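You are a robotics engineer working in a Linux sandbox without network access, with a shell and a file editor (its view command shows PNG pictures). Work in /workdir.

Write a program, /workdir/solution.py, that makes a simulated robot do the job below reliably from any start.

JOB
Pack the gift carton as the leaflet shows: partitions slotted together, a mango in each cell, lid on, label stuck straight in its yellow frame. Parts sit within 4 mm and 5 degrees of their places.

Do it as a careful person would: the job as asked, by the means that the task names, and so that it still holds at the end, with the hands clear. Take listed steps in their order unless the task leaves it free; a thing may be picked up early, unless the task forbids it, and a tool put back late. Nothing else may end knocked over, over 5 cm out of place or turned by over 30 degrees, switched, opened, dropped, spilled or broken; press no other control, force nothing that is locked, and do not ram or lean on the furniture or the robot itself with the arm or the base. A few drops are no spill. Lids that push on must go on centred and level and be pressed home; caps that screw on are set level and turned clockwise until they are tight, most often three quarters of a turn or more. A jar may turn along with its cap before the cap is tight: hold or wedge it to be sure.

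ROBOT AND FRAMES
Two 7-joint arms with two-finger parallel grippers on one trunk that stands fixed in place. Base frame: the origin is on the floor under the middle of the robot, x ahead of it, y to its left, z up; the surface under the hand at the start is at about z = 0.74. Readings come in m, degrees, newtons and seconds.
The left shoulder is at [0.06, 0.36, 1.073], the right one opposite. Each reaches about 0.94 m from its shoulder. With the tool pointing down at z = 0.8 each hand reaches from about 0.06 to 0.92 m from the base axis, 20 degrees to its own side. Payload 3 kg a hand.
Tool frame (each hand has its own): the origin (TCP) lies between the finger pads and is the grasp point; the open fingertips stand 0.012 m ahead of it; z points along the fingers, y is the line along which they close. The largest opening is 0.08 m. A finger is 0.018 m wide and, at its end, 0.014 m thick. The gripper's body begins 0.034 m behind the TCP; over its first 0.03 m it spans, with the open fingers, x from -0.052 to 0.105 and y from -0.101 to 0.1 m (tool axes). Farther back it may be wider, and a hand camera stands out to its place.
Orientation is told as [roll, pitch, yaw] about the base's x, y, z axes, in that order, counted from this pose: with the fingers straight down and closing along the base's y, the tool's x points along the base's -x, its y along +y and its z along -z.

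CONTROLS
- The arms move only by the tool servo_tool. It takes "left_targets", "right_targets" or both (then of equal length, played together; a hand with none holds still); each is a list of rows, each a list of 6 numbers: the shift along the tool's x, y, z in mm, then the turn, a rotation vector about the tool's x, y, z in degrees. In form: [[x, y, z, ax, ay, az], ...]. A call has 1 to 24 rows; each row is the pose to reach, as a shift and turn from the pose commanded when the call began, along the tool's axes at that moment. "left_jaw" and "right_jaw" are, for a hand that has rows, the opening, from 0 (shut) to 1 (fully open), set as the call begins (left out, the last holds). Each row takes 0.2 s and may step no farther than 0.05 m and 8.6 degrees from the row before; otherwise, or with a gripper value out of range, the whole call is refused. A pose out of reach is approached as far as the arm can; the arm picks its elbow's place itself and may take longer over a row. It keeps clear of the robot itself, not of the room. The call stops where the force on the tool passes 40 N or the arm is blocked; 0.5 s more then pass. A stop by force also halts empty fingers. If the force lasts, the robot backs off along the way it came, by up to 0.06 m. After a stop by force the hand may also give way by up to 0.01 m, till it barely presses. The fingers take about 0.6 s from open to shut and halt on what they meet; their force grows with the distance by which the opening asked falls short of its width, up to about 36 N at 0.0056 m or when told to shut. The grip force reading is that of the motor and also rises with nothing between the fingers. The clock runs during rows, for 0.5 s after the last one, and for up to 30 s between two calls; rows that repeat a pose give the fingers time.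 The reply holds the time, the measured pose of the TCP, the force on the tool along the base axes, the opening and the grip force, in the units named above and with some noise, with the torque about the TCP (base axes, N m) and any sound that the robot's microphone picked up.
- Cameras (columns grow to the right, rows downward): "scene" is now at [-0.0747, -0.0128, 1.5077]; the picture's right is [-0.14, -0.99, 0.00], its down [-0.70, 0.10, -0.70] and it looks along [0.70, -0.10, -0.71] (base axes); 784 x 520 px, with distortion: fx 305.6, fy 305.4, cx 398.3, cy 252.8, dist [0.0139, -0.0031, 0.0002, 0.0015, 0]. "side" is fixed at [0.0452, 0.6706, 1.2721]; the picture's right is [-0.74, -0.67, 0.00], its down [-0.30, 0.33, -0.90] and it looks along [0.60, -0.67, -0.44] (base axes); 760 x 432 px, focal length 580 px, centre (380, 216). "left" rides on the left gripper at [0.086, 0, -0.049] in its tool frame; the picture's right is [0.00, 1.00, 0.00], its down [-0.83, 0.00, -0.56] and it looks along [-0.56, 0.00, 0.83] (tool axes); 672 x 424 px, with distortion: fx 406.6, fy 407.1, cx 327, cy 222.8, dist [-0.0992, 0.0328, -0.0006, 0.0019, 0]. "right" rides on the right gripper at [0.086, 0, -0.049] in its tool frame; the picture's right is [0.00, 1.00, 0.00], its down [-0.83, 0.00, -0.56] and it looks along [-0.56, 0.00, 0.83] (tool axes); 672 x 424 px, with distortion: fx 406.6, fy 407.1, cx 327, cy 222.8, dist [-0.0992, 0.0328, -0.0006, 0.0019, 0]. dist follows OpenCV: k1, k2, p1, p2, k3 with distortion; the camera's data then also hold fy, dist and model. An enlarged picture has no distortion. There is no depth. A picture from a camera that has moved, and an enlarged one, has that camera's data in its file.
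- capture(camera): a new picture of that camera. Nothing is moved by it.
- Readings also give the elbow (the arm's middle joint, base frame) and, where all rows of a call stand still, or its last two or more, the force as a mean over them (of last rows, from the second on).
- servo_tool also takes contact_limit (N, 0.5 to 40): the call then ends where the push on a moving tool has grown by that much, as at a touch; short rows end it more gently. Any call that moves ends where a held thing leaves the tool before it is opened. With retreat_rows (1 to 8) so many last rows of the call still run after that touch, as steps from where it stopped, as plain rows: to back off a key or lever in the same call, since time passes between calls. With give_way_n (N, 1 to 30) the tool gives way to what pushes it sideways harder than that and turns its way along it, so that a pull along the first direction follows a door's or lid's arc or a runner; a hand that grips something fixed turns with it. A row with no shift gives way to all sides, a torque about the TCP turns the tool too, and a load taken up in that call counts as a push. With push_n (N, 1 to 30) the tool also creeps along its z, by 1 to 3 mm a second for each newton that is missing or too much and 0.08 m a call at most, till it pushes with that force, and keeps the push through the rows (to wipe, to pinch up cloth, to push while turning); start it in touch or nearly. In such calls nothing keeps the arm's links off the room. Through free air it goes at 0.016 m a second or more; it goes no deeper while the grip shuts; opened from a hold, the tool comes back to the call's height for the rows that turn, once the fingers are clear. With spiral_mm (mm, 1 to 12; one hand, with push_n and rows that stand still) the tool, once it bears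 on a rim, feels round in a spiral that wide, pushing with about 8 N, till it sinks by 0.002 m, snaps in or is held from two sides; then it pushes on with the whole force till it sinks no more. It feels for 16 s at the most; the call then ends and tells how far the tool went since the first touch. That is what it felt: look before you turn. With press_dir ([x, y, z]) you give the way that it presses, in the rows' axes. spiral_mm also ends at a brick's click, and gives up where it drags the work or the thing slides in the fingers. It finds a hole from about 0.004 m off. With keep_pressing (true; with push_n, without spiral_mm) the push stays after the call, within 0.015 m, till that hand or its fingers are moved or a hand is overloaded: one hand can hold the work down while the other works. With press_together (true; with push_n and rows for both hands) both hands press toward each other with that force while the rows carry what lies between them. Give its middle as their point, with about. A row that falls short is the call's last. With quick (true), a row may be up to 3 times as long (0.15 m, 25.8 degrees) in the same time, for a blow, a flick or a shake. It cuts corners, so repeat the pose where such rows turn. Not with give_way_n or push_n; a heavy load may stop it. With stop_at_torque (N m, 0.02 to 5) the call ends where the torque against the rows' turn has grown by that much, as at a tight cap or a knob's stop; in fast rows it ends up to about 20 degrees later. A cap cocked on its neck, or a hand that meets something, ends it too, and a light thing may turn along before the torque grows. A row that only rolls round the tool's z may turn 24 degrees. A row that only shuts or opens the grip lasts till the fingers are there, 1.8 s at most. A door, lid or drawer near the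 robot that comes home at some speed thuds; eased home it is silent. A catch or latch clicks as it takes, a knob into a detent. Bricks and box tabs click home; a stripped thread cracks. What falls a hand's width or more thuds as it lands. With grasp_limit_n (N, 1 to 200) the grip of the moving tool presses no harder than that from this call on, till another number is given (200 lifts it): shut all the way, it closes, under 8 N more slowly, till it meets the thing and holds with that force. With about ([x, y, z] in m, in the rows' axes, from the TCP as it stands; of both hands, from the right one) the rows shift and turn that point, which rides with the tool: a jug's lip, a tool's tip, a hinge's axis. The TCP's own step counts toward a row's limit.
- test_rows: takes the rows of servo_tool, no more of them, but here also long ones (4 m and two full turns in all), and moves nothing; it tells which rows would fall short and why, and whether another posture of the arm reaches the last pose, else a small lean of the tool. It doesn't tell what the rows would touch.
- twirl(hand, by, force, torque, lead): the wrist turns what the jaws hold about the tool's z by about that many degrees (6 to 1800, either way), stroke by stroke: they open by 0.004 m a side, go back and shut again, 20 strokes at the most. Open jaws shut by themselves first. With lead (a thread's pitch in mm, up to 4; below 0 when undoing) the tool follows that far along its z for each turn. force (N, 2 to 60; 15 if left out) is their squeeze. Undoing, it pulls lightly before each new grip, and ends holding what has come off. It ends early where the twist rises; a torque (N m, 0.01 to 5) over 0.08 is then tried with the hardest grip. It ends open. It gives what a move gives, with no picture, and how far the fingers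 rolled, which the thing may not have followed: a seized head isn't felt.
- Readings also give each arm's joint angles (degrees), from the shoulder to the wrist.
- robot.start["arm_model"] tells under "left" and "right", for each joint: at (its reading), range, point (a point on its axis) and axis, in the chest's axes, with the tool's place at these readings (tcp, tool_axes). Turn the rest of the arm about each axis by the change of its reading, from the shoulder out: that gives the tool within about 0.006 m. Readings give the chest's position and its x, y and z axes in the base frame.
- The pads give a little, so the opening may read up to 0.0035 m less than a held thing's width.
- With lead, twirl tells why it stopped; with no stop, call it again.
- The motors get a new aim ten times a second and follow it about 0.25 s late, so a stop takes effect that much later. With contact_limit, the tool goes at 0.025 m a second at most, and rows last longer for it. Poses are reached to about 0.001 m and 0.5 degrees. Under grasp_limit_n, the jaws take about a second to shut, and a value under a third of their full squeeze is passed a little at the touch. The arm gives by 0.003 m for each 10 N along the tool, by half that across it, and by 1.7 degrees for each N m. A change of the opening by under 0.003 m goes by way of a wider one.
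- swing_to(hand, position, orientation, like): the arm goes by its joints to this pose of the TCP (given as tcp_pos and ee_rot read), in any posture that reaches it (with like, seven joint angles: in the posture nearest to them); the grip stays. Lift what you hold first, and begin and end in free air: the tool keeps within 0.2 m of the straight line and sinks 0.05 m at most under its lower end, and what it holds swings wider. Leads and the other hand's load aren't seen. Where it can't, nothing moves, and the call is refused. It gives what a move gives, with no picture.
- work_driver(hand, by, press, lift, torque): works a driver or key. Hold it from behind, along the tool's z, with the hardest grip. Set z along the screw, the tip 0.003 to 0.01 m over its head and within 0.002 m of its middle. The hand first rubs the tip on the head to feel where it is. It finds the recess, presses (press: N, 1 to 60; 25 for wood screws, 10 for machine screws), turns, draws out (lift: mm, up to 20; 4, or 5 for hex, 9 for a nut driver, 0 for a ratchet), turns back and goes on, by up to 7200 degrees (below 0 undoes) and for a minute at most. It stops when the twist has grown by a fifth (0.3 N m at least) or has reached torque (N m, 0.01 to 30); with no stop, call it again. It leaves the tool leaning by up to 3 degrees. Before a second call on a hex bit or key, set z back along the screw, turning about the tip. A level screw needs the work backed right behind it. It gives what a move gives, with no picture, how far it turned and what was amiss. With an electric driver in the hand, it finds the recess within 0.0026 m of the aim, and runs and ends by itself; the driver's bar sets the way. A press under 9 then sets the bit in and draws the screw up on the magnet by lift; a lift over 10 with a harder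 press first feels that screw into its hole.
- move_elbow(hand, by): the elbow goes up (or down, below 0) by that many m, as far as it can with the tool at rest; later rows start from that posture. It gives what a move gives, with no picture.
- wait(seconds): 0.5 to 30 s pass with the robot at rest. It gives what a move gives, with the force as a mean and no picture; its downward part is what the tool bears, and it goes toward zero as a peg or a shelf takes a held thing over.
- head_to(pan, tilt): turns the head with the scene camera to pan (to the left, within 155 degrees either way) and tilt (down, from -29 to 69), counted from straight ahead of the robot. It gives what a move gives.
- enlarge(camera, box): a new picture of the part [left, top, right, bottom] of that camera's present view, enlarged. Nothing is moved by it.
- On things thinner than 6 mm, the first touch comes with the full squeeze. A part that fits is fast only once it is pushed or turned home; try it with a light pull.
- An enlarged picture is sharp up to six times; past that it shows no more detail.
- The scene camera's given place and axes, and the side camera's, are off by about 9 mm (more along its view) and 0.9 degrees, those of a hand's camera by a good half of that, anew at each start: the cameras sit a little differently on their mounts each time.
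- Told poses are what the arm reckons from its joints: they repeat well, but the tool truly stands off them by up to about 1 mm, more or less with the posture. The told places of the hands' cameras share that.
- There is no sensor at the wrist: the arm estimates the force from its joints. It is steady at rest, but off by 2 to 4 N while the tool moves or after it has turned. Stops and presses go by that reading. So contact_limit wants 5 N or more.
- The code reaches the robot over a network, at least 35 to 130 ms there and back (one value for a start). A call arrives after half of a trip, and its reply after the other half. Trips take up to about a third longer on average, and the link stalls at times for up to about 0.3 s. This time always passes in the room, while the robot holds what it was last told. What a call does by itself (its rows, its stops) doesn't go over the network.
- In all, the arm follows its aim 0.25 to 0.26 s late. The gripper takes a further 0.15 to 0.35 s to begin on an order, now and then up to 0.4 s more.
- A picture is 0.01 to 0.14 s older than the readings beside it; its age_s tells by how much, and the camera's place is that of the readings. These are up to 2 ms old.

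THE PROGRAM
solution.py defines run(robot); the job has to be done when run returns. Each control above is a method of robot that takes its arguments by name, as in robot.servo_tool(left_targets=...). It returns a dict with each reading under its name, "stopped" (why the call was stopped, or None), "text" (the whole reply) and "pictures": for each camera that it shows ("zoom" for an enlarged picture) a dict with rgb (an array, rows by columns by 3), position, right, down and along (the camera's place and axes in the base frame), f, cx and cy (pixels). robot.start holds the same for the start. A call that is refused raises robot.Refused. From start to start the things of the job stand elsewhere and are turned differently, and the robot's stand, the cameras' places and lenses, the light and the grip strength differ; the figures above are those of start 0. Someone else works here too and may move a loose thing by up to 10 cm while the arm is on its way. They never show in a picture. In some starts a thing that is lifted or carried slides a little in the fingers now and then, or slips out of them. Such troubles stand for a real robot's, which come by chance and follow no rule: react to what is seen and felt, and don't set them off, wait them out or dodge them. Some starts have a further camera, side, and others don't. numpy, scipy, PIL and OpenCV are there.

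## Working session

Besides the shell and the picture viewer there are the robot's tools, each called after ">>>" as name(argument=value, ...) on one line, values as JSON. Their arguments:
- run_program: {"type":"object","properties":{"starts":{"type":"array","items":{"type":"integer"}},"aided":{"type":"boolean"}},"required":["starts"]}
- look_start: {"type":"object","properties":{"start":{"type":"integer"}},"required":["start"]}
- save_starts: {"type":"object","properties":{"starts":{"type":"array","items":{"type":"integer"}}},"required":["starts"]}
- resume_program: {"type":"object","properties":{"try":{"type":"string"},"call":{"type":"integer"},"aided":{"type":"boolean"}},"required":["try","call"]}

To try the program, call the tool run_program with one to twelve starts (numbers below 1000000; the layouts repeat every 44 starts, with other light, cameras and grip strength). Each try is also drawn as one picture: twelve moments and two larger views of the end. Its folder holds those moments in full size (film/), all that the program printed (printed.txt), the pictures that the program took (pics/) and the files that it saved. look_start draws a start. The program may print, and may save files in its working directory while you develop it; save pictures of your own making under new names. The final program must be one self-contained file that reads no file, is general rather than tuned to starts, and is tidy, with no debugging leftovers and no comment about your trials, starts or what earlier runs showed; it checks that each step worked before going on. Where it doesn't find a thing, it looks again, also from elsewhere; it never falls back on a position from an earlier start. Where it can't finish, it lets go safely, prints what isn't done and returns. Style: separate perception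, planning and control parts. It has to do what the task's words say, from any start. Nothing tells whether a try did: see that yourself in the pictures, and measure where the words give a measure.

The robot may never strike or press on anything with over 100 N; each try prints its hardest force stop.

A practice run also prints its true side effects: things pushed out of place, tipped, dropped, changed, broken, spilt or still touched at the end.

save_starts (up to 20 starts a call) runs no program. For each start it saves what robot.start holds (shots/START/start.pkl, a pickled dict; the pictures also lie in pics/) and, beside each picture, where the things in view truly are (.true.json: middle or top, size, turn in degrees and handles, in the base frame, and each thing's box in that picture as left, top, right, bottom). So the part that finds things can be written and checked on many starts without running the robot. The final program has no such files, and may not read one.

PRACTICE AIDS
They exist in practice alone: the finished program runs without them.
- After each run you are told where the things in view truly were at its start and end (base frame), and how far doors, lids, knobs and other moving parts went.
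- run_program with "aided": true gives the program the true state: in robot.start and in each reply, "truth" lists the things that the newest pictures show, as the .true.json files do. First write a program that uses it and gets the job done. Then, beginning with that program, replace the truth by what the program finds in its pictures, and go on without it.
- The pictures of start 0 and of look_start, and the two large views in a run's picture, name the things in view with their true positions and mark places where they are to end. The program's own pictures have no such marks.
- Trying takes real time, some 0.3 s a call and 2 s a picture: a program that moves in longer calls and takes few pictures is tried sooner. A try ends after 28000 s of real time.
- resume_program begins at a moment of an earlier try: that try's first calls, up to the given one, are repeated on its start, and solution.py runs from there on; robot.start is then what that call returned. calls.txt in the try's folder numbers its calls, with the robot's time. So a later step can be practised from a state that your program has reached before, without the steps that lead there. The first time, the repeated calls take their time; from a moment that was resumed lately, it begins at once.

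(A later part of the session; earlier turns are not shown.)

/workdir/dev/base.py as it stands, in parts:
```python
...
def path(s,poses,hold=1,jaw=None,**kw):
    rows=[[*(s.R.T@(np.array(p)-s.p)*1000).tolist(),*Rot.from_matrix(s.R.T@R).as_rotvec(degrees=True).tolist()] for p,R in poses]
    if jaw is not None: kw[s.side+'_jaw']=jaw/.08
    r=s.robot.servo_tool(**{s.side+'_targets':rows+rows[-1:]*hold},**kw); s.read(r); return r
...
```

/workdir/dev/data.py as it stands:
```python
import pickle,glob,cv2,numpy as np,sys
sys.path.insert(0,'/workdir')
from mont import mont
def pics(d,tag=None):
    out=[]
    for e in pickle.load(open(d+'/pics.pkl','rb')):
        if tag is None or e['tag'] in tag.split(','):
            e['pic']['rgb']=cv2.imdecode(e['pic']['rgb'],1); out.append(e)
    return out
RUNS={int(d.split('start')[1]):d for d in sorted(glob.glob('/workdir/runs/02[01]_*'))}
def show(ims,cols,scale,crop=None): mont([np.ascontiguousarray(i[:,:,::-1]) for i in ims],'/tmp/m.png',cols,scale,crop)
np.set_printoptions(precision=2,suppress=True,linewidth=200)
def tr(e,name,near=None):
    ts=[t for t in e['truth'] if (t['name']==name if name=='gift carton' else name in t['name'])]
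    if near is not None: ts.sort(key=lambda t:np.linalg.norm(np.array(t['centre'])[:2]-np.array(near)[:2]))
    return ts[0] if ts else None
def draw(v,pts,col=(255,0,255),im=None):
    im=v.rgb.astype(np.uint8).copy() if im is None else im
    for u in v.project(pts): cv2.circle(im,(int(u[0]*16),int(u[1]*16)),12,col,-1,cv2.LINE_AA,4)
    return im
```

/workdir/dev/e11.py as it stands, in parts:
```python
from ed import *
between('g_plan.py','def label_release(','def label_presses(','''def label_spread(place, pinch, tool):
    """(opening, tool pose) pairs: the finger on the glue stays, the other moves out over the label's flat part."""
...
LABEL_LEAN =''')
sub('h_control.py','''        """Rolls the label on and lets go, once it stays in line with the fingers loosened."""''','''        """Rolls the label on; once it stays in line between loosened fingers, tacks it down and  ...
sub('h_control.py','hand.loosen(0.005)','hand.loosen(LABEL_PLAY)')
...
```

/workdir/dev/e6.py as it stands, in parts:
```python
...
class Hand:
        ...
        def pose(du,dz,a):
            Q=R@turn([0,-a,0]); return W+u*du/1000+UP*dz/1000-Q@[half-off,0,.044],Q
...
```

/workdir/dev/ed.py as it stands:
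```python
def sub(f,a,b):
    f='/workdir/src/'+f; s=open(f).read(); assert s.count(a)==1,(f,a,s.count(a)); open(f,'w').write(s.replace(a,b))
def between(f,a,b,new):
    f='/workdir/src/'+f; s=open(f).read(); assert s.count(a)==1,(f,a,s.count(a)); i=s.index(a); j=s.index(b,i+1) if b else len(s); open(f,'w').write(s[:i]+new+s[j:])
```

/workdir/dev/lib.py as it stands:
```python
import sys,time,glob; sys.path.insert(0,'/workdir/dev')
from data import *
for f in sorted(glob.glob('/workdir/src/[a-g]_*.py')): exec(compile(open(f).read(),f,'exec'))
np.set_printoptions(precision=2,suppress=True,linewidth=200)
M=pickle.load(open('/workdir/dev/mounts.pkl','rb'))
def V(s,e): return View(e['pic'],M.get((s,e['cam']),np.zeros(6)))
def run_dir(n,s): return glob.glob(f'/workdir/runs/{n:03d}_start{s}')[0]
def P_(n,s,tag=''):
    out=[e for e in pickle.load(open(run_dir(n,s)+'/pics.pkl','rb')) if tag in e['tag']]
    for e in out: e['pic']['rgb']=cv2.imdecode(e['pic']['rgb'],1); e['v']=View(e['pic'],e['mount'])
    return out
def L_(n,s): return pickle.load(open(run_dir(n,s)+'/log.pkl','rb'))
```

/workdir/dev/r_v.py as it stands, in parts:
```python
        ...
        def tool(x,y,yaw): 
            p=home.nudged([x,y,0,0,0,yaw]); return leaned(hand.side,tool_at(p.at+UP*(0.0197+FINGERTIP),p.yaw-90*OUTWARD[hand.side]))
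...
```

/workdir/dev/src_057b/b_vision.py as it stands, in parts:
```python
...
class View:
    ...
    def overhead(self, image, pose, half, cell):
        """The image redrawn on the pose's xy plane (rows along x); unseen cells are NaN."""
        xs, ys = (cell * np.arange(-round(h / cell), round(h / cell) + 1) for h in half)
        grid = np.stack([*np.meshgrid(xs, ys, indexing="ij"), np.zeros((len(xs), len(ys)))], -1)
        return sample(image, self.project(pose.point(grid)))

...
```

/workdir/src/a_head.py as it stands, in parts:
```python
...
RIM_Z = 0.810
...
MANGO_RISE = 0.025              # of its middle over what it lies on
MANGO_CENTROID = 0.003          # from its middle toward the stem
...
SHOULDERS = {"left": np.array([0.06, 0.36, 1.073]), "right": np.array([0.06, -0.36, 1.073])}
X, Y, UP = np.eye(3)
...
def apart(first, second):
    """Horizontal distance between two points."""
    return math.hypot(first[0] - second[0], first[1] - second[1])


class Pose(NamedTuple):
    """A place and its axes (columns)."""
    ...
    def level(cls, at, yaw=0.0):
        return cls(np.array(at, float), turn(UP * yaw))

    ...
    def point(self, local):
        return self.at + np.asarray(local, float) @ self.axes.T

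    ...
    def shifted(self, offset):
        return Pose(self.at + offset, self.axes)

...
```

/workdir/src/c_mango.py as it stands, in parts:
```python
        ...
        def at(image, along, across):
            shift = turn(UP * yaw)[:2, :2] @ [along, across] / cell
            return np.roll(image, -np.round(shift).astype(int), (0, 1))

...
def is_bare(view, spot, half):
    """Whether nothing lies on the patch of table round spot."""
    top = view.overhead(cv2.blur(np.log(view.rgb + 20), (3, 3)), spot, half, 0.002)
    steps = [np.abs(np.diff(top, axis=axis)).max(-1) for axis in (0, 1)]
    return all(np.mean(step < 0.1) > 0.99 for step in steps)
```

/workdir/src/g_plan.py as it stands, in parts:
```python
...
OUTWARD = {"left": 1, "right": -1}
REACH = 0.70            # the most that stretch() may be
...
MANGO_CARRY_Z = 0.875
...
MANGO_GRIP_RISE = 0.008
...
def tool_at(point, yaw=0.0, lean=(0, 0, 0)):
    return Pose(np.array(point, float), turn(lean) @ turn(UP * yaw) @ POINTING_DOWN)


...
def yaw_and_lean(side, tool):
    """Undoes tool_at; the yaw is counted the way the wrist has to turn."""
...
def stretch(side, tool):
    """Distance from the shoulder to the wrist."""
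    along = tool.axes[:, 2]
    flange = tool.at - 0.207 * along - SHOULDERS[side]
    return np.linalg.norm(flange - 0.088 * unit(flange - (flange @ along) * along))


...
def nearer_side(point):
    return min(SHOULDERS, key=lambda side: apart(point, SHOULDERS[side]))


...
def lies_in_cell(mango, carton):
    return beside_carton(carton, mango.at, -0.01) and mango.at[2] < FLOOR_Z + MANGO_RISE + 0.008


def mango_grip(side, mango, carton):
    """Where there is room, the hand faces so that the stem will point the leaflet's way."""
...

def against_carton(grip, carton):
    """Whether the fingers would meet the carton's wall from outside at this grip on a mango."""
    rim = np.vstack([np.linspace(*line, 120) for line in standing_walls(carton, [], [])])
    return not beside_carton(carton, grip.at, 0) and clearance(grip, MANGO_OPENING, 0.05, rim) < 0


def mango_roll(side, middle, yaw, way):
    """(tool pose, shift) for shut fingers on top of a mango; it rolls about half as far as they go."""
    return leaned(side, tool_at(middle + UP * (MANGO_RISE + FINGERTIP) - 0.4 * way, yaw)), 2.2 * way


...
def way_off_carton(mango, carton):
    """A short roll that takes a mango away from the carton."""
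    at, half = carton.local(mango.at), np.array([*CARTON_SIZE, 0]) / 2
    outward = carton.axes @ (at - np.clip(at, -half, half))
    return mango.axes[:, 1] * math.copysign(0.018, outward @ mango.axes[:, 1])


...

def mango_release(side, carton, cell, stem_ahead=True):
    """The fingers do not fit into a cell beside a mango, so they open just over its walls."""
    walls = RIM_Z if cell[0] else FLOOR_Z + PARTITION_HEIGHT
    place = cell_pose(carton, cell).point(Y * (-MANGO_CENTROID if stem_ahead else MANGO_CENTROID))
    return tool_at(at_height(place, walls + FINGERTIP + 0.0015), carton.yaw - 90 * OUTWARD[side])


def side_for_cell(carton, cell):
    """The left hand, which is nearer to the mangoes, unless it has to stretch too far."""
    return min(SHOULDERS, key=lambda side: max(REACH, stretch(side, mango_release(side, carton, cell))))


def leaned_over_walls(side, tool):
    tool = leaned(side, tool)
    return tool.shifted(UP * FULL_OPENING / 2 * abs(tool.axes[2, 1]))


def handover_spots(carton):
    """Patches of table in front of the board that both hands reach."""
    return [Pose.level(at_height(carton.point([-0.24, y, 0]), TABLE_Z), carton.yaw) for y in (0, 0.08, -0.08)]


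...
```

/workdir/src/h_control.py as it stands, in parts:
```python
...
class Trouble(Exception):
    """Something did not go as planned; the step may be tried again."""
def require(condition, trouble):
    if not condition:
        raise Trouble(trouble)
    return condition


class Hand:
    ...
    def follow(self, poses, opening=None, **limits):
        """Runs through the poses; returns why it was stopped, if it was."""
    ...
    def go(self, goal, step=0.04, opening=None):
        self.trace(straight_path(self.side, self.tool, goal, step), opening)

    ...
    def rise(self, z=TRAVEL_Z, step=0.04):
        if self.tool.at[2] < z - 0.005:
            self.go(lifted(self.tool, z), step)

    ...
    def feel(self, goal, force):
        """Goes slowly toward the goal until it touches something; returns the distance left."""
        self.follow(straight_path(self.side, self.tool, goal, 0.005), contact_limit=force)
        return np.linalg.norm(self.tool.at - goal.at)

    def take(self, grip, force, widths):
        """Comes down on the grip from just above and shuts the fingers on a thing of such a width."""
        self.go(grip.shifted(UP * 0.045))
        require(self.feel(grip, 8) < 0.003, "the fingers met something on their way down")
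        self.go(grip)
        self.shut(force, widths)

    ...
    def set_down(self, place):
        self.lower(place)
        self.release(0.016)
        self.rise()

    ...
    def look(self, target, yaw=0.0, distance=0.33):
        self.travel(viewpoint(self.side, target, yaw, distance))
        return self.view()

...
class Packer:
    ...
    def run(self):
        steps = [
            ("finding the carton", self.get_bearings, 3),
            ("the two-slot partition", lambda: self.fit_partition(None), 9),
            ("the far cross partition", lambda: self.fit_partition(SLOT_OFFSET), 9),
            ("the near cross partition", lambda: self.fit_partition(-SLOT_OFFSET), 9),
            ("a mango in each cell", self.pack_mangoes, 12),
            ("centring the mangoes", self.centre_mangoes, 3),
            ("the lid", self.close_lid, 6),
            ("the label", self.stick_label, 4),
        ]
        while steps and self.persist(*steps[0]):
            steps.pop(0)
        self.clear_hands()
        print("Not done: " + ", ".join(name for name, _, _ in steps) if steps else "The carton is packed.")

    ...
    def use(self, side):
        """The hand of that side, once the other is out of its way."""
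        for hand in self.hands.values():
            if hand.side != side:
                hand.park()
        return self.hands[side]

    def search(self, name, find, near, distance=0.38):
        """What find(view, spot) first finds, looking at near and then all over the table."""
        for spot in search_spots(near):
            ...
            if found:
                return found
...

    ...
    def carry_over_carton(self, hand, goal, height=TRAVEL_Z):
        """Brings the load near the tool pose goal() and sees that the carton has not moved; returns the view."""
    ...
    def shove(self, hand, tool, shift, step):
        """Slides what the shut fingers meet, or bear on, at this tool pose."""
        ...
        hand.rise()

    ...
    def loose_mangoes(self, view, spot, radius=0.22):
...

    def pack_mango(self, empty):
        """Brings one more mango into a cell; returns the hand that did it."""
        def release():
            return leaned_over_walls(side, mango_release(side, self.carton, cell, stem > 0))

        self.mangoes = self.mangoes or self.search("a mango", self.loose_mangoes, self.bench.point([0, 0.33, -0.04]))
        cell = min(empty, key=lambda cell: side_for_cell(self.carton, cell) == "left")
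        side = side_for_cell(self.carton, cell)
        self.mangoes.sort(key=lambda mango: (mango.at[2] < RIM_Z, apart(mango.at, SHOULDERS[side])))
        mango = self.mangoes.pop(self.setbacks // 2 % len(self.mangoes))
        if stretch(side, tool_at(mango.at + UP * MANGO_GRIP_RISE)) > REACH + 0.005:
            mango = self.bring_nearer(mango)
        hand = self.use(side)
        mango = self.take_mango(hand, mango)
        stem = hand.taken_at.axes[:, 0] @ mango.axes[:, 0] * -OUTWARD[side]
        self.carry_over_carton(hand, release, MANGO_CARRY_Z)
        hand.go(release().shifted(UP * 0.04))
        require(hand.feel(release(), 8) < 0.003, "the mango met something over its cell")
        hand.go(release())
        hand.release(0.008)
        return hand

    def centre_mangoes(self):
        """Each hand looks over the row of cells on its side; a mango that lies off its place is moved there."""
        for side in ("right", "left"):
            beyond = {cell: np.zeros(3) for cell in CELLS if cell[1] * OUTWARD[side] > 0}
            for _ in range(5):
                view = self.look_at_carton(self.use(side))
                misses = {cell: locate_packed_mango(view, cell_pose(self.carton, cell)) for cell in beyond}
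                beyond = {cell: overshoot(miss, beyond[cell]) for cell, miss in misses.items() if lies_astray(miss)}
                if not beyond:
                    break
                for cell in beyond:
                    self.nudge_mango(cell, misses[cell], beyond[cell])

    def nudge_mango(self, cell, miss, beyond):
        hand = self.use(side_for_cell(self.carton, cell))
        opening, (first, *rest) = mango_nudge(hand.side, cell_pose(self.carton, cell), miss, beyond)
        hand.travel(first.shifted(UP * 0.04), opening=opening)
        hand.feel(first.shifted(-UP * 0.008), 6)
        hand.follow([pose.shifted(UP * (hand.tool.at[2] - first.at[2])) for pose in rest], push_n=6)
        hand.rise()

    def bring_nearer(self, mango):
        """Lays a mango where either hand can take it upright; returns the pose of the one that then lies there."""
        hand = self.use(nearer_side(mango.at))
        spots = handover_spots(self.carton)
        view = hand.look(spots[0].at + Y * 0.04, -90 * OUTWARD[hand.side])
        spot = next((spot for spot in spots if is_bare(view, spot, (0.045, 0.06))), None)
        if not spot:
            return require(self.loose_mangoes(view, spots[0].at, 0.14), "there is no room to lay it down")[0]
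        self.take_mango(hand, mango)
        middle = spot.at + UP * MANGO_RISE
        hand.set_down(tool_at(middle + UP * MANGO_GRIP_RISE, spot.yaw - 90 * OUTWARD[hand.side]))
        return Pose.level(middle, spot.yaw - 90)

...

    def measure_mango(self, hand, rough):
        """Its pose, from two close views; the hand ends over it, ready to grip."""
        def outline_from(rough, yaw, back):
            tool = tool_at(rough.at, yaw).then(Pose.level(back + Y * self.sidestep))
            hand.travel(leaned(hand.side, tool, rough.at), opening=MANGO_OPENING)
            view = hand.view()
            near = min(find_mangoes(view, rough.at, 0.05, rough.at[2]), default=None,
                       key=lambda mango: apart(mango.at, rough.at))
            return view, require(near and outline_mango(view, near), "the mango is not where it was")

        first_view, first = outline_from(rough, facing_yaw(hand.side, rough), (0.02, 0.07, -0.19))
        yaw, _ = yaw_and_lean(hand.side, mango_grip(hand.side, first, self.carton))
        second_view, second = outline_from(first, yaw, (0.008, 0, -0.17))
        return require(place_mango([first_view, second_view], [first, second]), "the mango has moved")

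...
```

View /tmp/m.png

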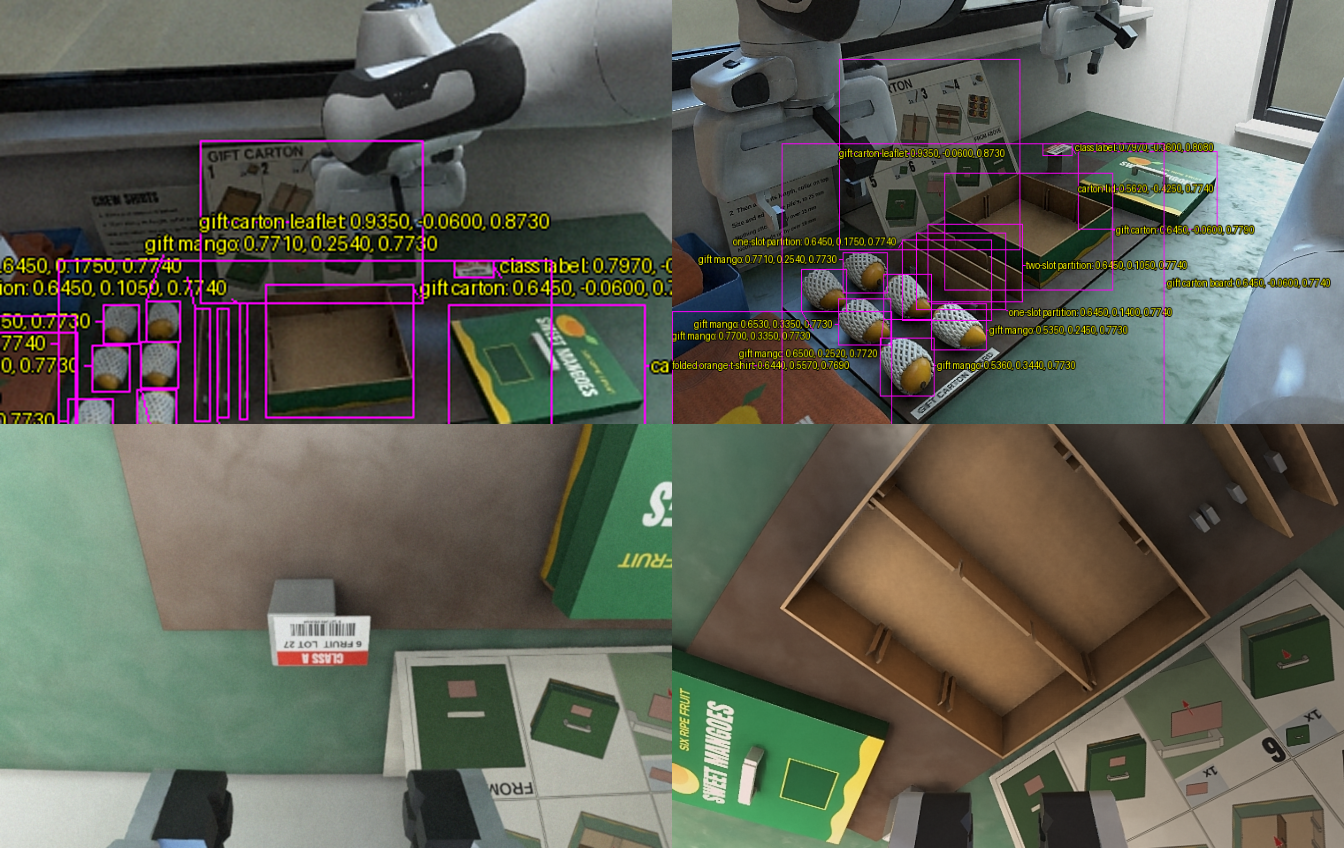

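```bash
cd /workdir; ls runs/*/pics/*zoom*.png | head -12; python - <<'EOF'
import sys; sys.path.insert(0,'dev')
from lib import *
fs=sorted(glob.glob('/workdir/runs/*/pics/*zoom*.png'))[:6]
show([cv2.resize(cv2.imread(f)[...,::-1],(600,400)) for f in fs],3,1)
EOF
```

```text
runs/003_start0/pics/004_zoom.png
runs/003_start0/pics/005_zoom.png
runs/003_start0/pics/006_zoom.png
runs/003_start0/pics/009_zoom.png
runs/003_start0/pics/010_zoom.png
runs/004_start0/pics/003_zoom.png
runs/004_start0/pics/004_zoom.png
runs/004_start0/pics/005_zoom.png
runs/005_start0/pics/008_zoom.png
runs/005_start0/pics/014_zoom.png
runs/006_start0/pics/007_zoom.png
runs/006_start0/pics/010_zoom.png
```

View /tmp/m.png

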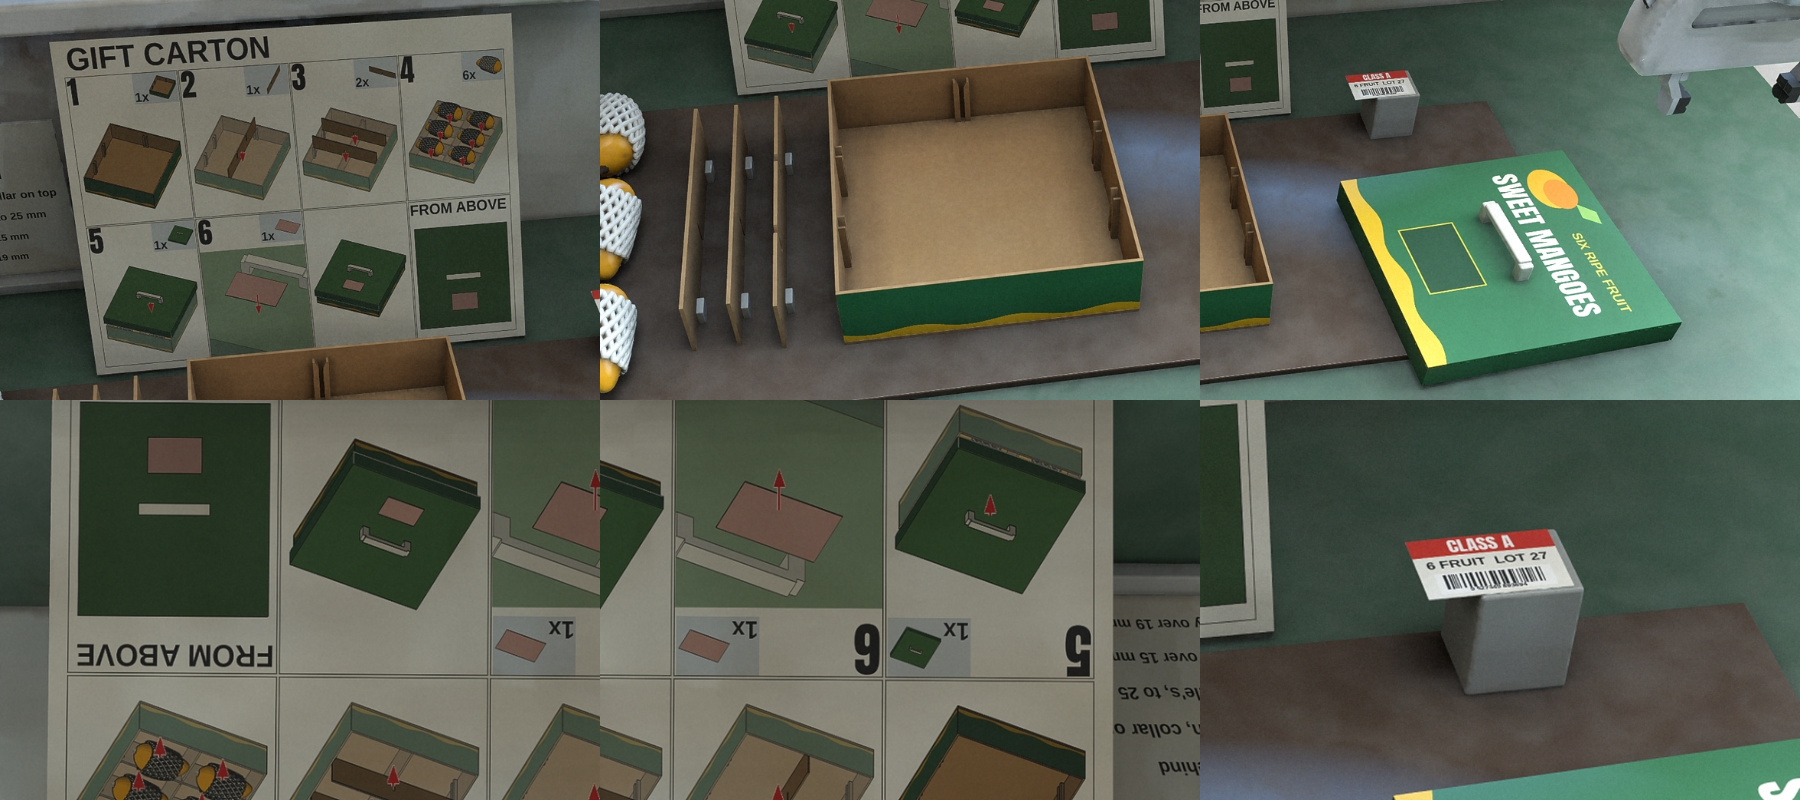

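```bash
cd /workdir/dev; python t31.py 61 153,158,163,165,166,168,169 | cut -c1-150; python - <<'EOF'
from lib import *
P=P_(61,165); ims=[]
e=[e for e in P if 'measure_mango' in e['tag']]
for e in [e for e in P if e['v'].camera.at[2]>1.0 and 'get_bearings' in e['tag']][1:5]:
    ims.append(np.nan_to_num(e['v'].overhead(e['v'].rgb,Pose.level([.45,-.16,.74]),(.2,.25),.001)).astype(np.uint8))
show(ims,4,1)
EOF
```

```text
153 211 r (0.083, -0.058) lean 0 0 held [-1 -2] 3 t 38 z 0.808 stem -87 ->  [-2 -9] -12 end [-1  2] -2
153 253 r (0.083, 0.058) lean -4 -2 held [0 0] 0 t 34 z 0.811 stem -90 ->  [ 9 -7] -5 end [ 2 -1] 2
158 172 r (0.083, 0.058) lean -4 -2 held [0 1] 1 t 20 z 0.819 stem -89 ->  [11  6] 2 end [-1 -3] 1
163 159 l (0.0, -0.058) lean 0 0 held [1 1] -1 t 17 z 0.81 stem -91 ->  [8 2] 0 end [1 0] -2
163 227 l (-0.083, 0.058) lean 0 0 held [-1  1] -2 t 15 z 0.811 stem 88 ->  [10 -2] -5 end [1 1] 0
165 251 l (-0.083, 0.058) lean 0 0 held [0 9] 0 t 57 z 0.8 stem 90 ->  [-2 17] 3 end [2 3] -5
166 187 r (0.083, -0.058) lean 0 0 held [-5 -2] -2 t 18 z 0.814 stem -91 ->  [ 3 -2] -1 end [-2  1] -2
166 252 l (0.0, 0.058) lean 0 0 held [0 1] 0 t 7 z 0.809 stem -89 ->  [-7 -2] -1 end [0 2] 0
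168 129 l (0.083, 0.058) lean 0 0 held [-1  2] 1 t 34 z 0.809 stem 91 ->  [-6  8] -8 end [-1  3] 6
168 206 l (-0.083, 0.058) lean 0 0 held [ 0 -2] -1 t 17 z 0.814 stem -91 ->  [ 1 -4] -1 end [-2  1] 1
42 [ 0.07  0.12 -0.69  0.76 -0.07 -1.33 -0.05  0.19 -0.57] [1.16 1.79 1.2  3.33 3.76 2.47 1.   1.35 1.62]
```

View /tmp/m.png

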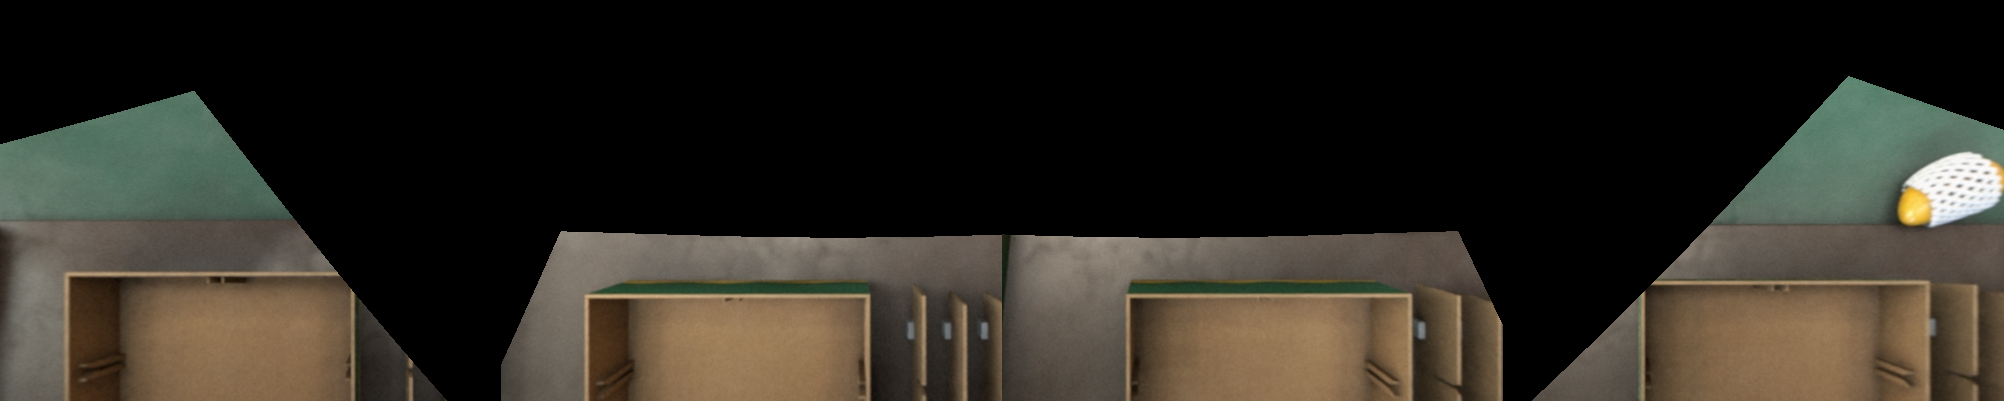

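```bash
cd /workdir/dev; cat > e12.py <<'EOF'
from ed import *
between('h_control.py','    def pack_mango(self, empty):','    def centre_mangoes(','''    def pack_mango(self, empty):
        """Brings one more mango into a cell; returns the hand that did it."""
        def release():
            return leaned_over_walls(side, mango_release(side, self.carton, cell, ahead))

        self.mangoes = self.mangoes or self.search("a mango", self.loose_mangoes, self.bench.point([0, 0.33, -0.04]))
        cell = min(empty, key=lambda cell: side_for_cell(self.carton, cell) == "left")
        side = side_for_cell(self.carton, cell)
        self.mangoes.sort(key=lambda mango: (mango.at[2] < RIM_Z, apart(mango.at, SHOULDERS[side])))
        mango = self.mangoes.pop(self.setbacks // 2 % len(self.mangoes))
        if stretch(side, tool_at(mango.at + UP * MANGO_GRIP_RISE)) > REACH + 0.005:
            mango = self.lay_mango_aside(mango)
        mango = self.approach_mango(self.use(side), mango)
        if not stem_ahead(side, mango, self.carton) and self.setbacks < 4:
            mango = self.lay_mango_aside(mango)
            mango = self.approach_mango(self.use(side), mango)
        hand, ahead = self.use(side), stem_ahead(side, mango, self.carton)
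        self.lift_mango(hand, mango)
        self.carry_over_carton(hand, release, MANGO_CARRY_Z)
        hand.go(release().shifted(UP * 0.04))
        require(hand.feel(release(), 8) < 0.003, "the mango met something over its cell")
        hand.go(release())
        hand.release(0.008)
        return hand

''')
between('h_control.py','    def bring_nearer(self, mango):','    def measure_mango(','''    def lay_mango_aside(self, rough):
        """Lays a mango where either hand can take it the right way round; returns the pose of the one lying there."""
        hand = self.use(nearer_side(rough.at))
        spots = handover_spots(self.carton)
        view = hand.look(spots[0].at + Y * 0.04, -90 * OUTWARD[hand.side])
        spot = next((spot for spot in spots if is_bare(view, spot, (0.045, 0.06))), None)
        if not spot:
            return require(self.loose_mangoes(view, spots[0].at, 0.14), "there is no room to lay it down")[0]
        mango = self.approach_mango(hand, rough)
        self.lift_mango(hand, mango)
        yaw = spot.yaw + (-90 if stem_ahead(hand.side, mango, self.carton) else 45) * OUTWARD[hand.side]
        hand.set_down(tool_at(spot.at + UP * (MANGO_RISE + MANGO_GRIP_RISE), yaw))
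        return Pose.level(spot.at + UP * MANGO_RISE, yaw)

    def approach_mango(self, hand, rough):
        """Brings the open hand over a mango, rolled clear of the carton if need be; returns the mango's pose."""
        for _ in range(4):
            mango = self.measure_mango(hand, rough)
            require(not lies_in_cell(mango, self.carton), "that mango is packed already")
            grip = mango_grip(hand.side, mango, self.carton)
            if not against_carton(grip, self.carton):
                return mango
            way = way_off_carton(mango, self.carton)
            self.shove(hand, *mango_roll(hand.side, mango.at, yaw_and_lean(hand.side, grip)[0], way), 0.002)
            rough = mango.shifted(way)
        raise Trouble("the mango stays against the carton")

    def lift_mango(self, hand, mango):
        hand.take(mango_grip(hand.side, mango, self.carton), 10, (0.04, 0.064))
        hand.rise(MANGO_CARRY_Z, 0.02)

''')
sub('g_plan.py','''def against_carton(''','''def stem_ahead(side, mango, carton):
    """Whether this hand's grip would leave the mango's stem pointing the leaflet's way."""
    return mango_grip(side, mango, carton).axes[:, 0] @ mango.axes[:, 0] * OUTWARD[side] < 0


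def against_carton(''')
sub('g_plan.py','cell, stem_ahead=True):','cell, ahead=True):')
sub('g_plan.py','if stem_ahead else MANGO_CENTROID','if ahead else MANGO_CENTROID')
sub('h_control.py','''for pose in rest], push_n=6)
''','''for pose in rest], push_n=6)
        hand.follow([hand.tool.shifted(UP * 0.012)])      # the gripper may report this as a lost hold
''')
sub('h_control.py','self.centre_mangoes, 3)','self.centre_mangoes, 5)')
EOF
python e12.py; cd ..; ./build.sh dev dev/x_all.py; awk 'length>120' src/*.py
```

```text
2105 solution.py
```

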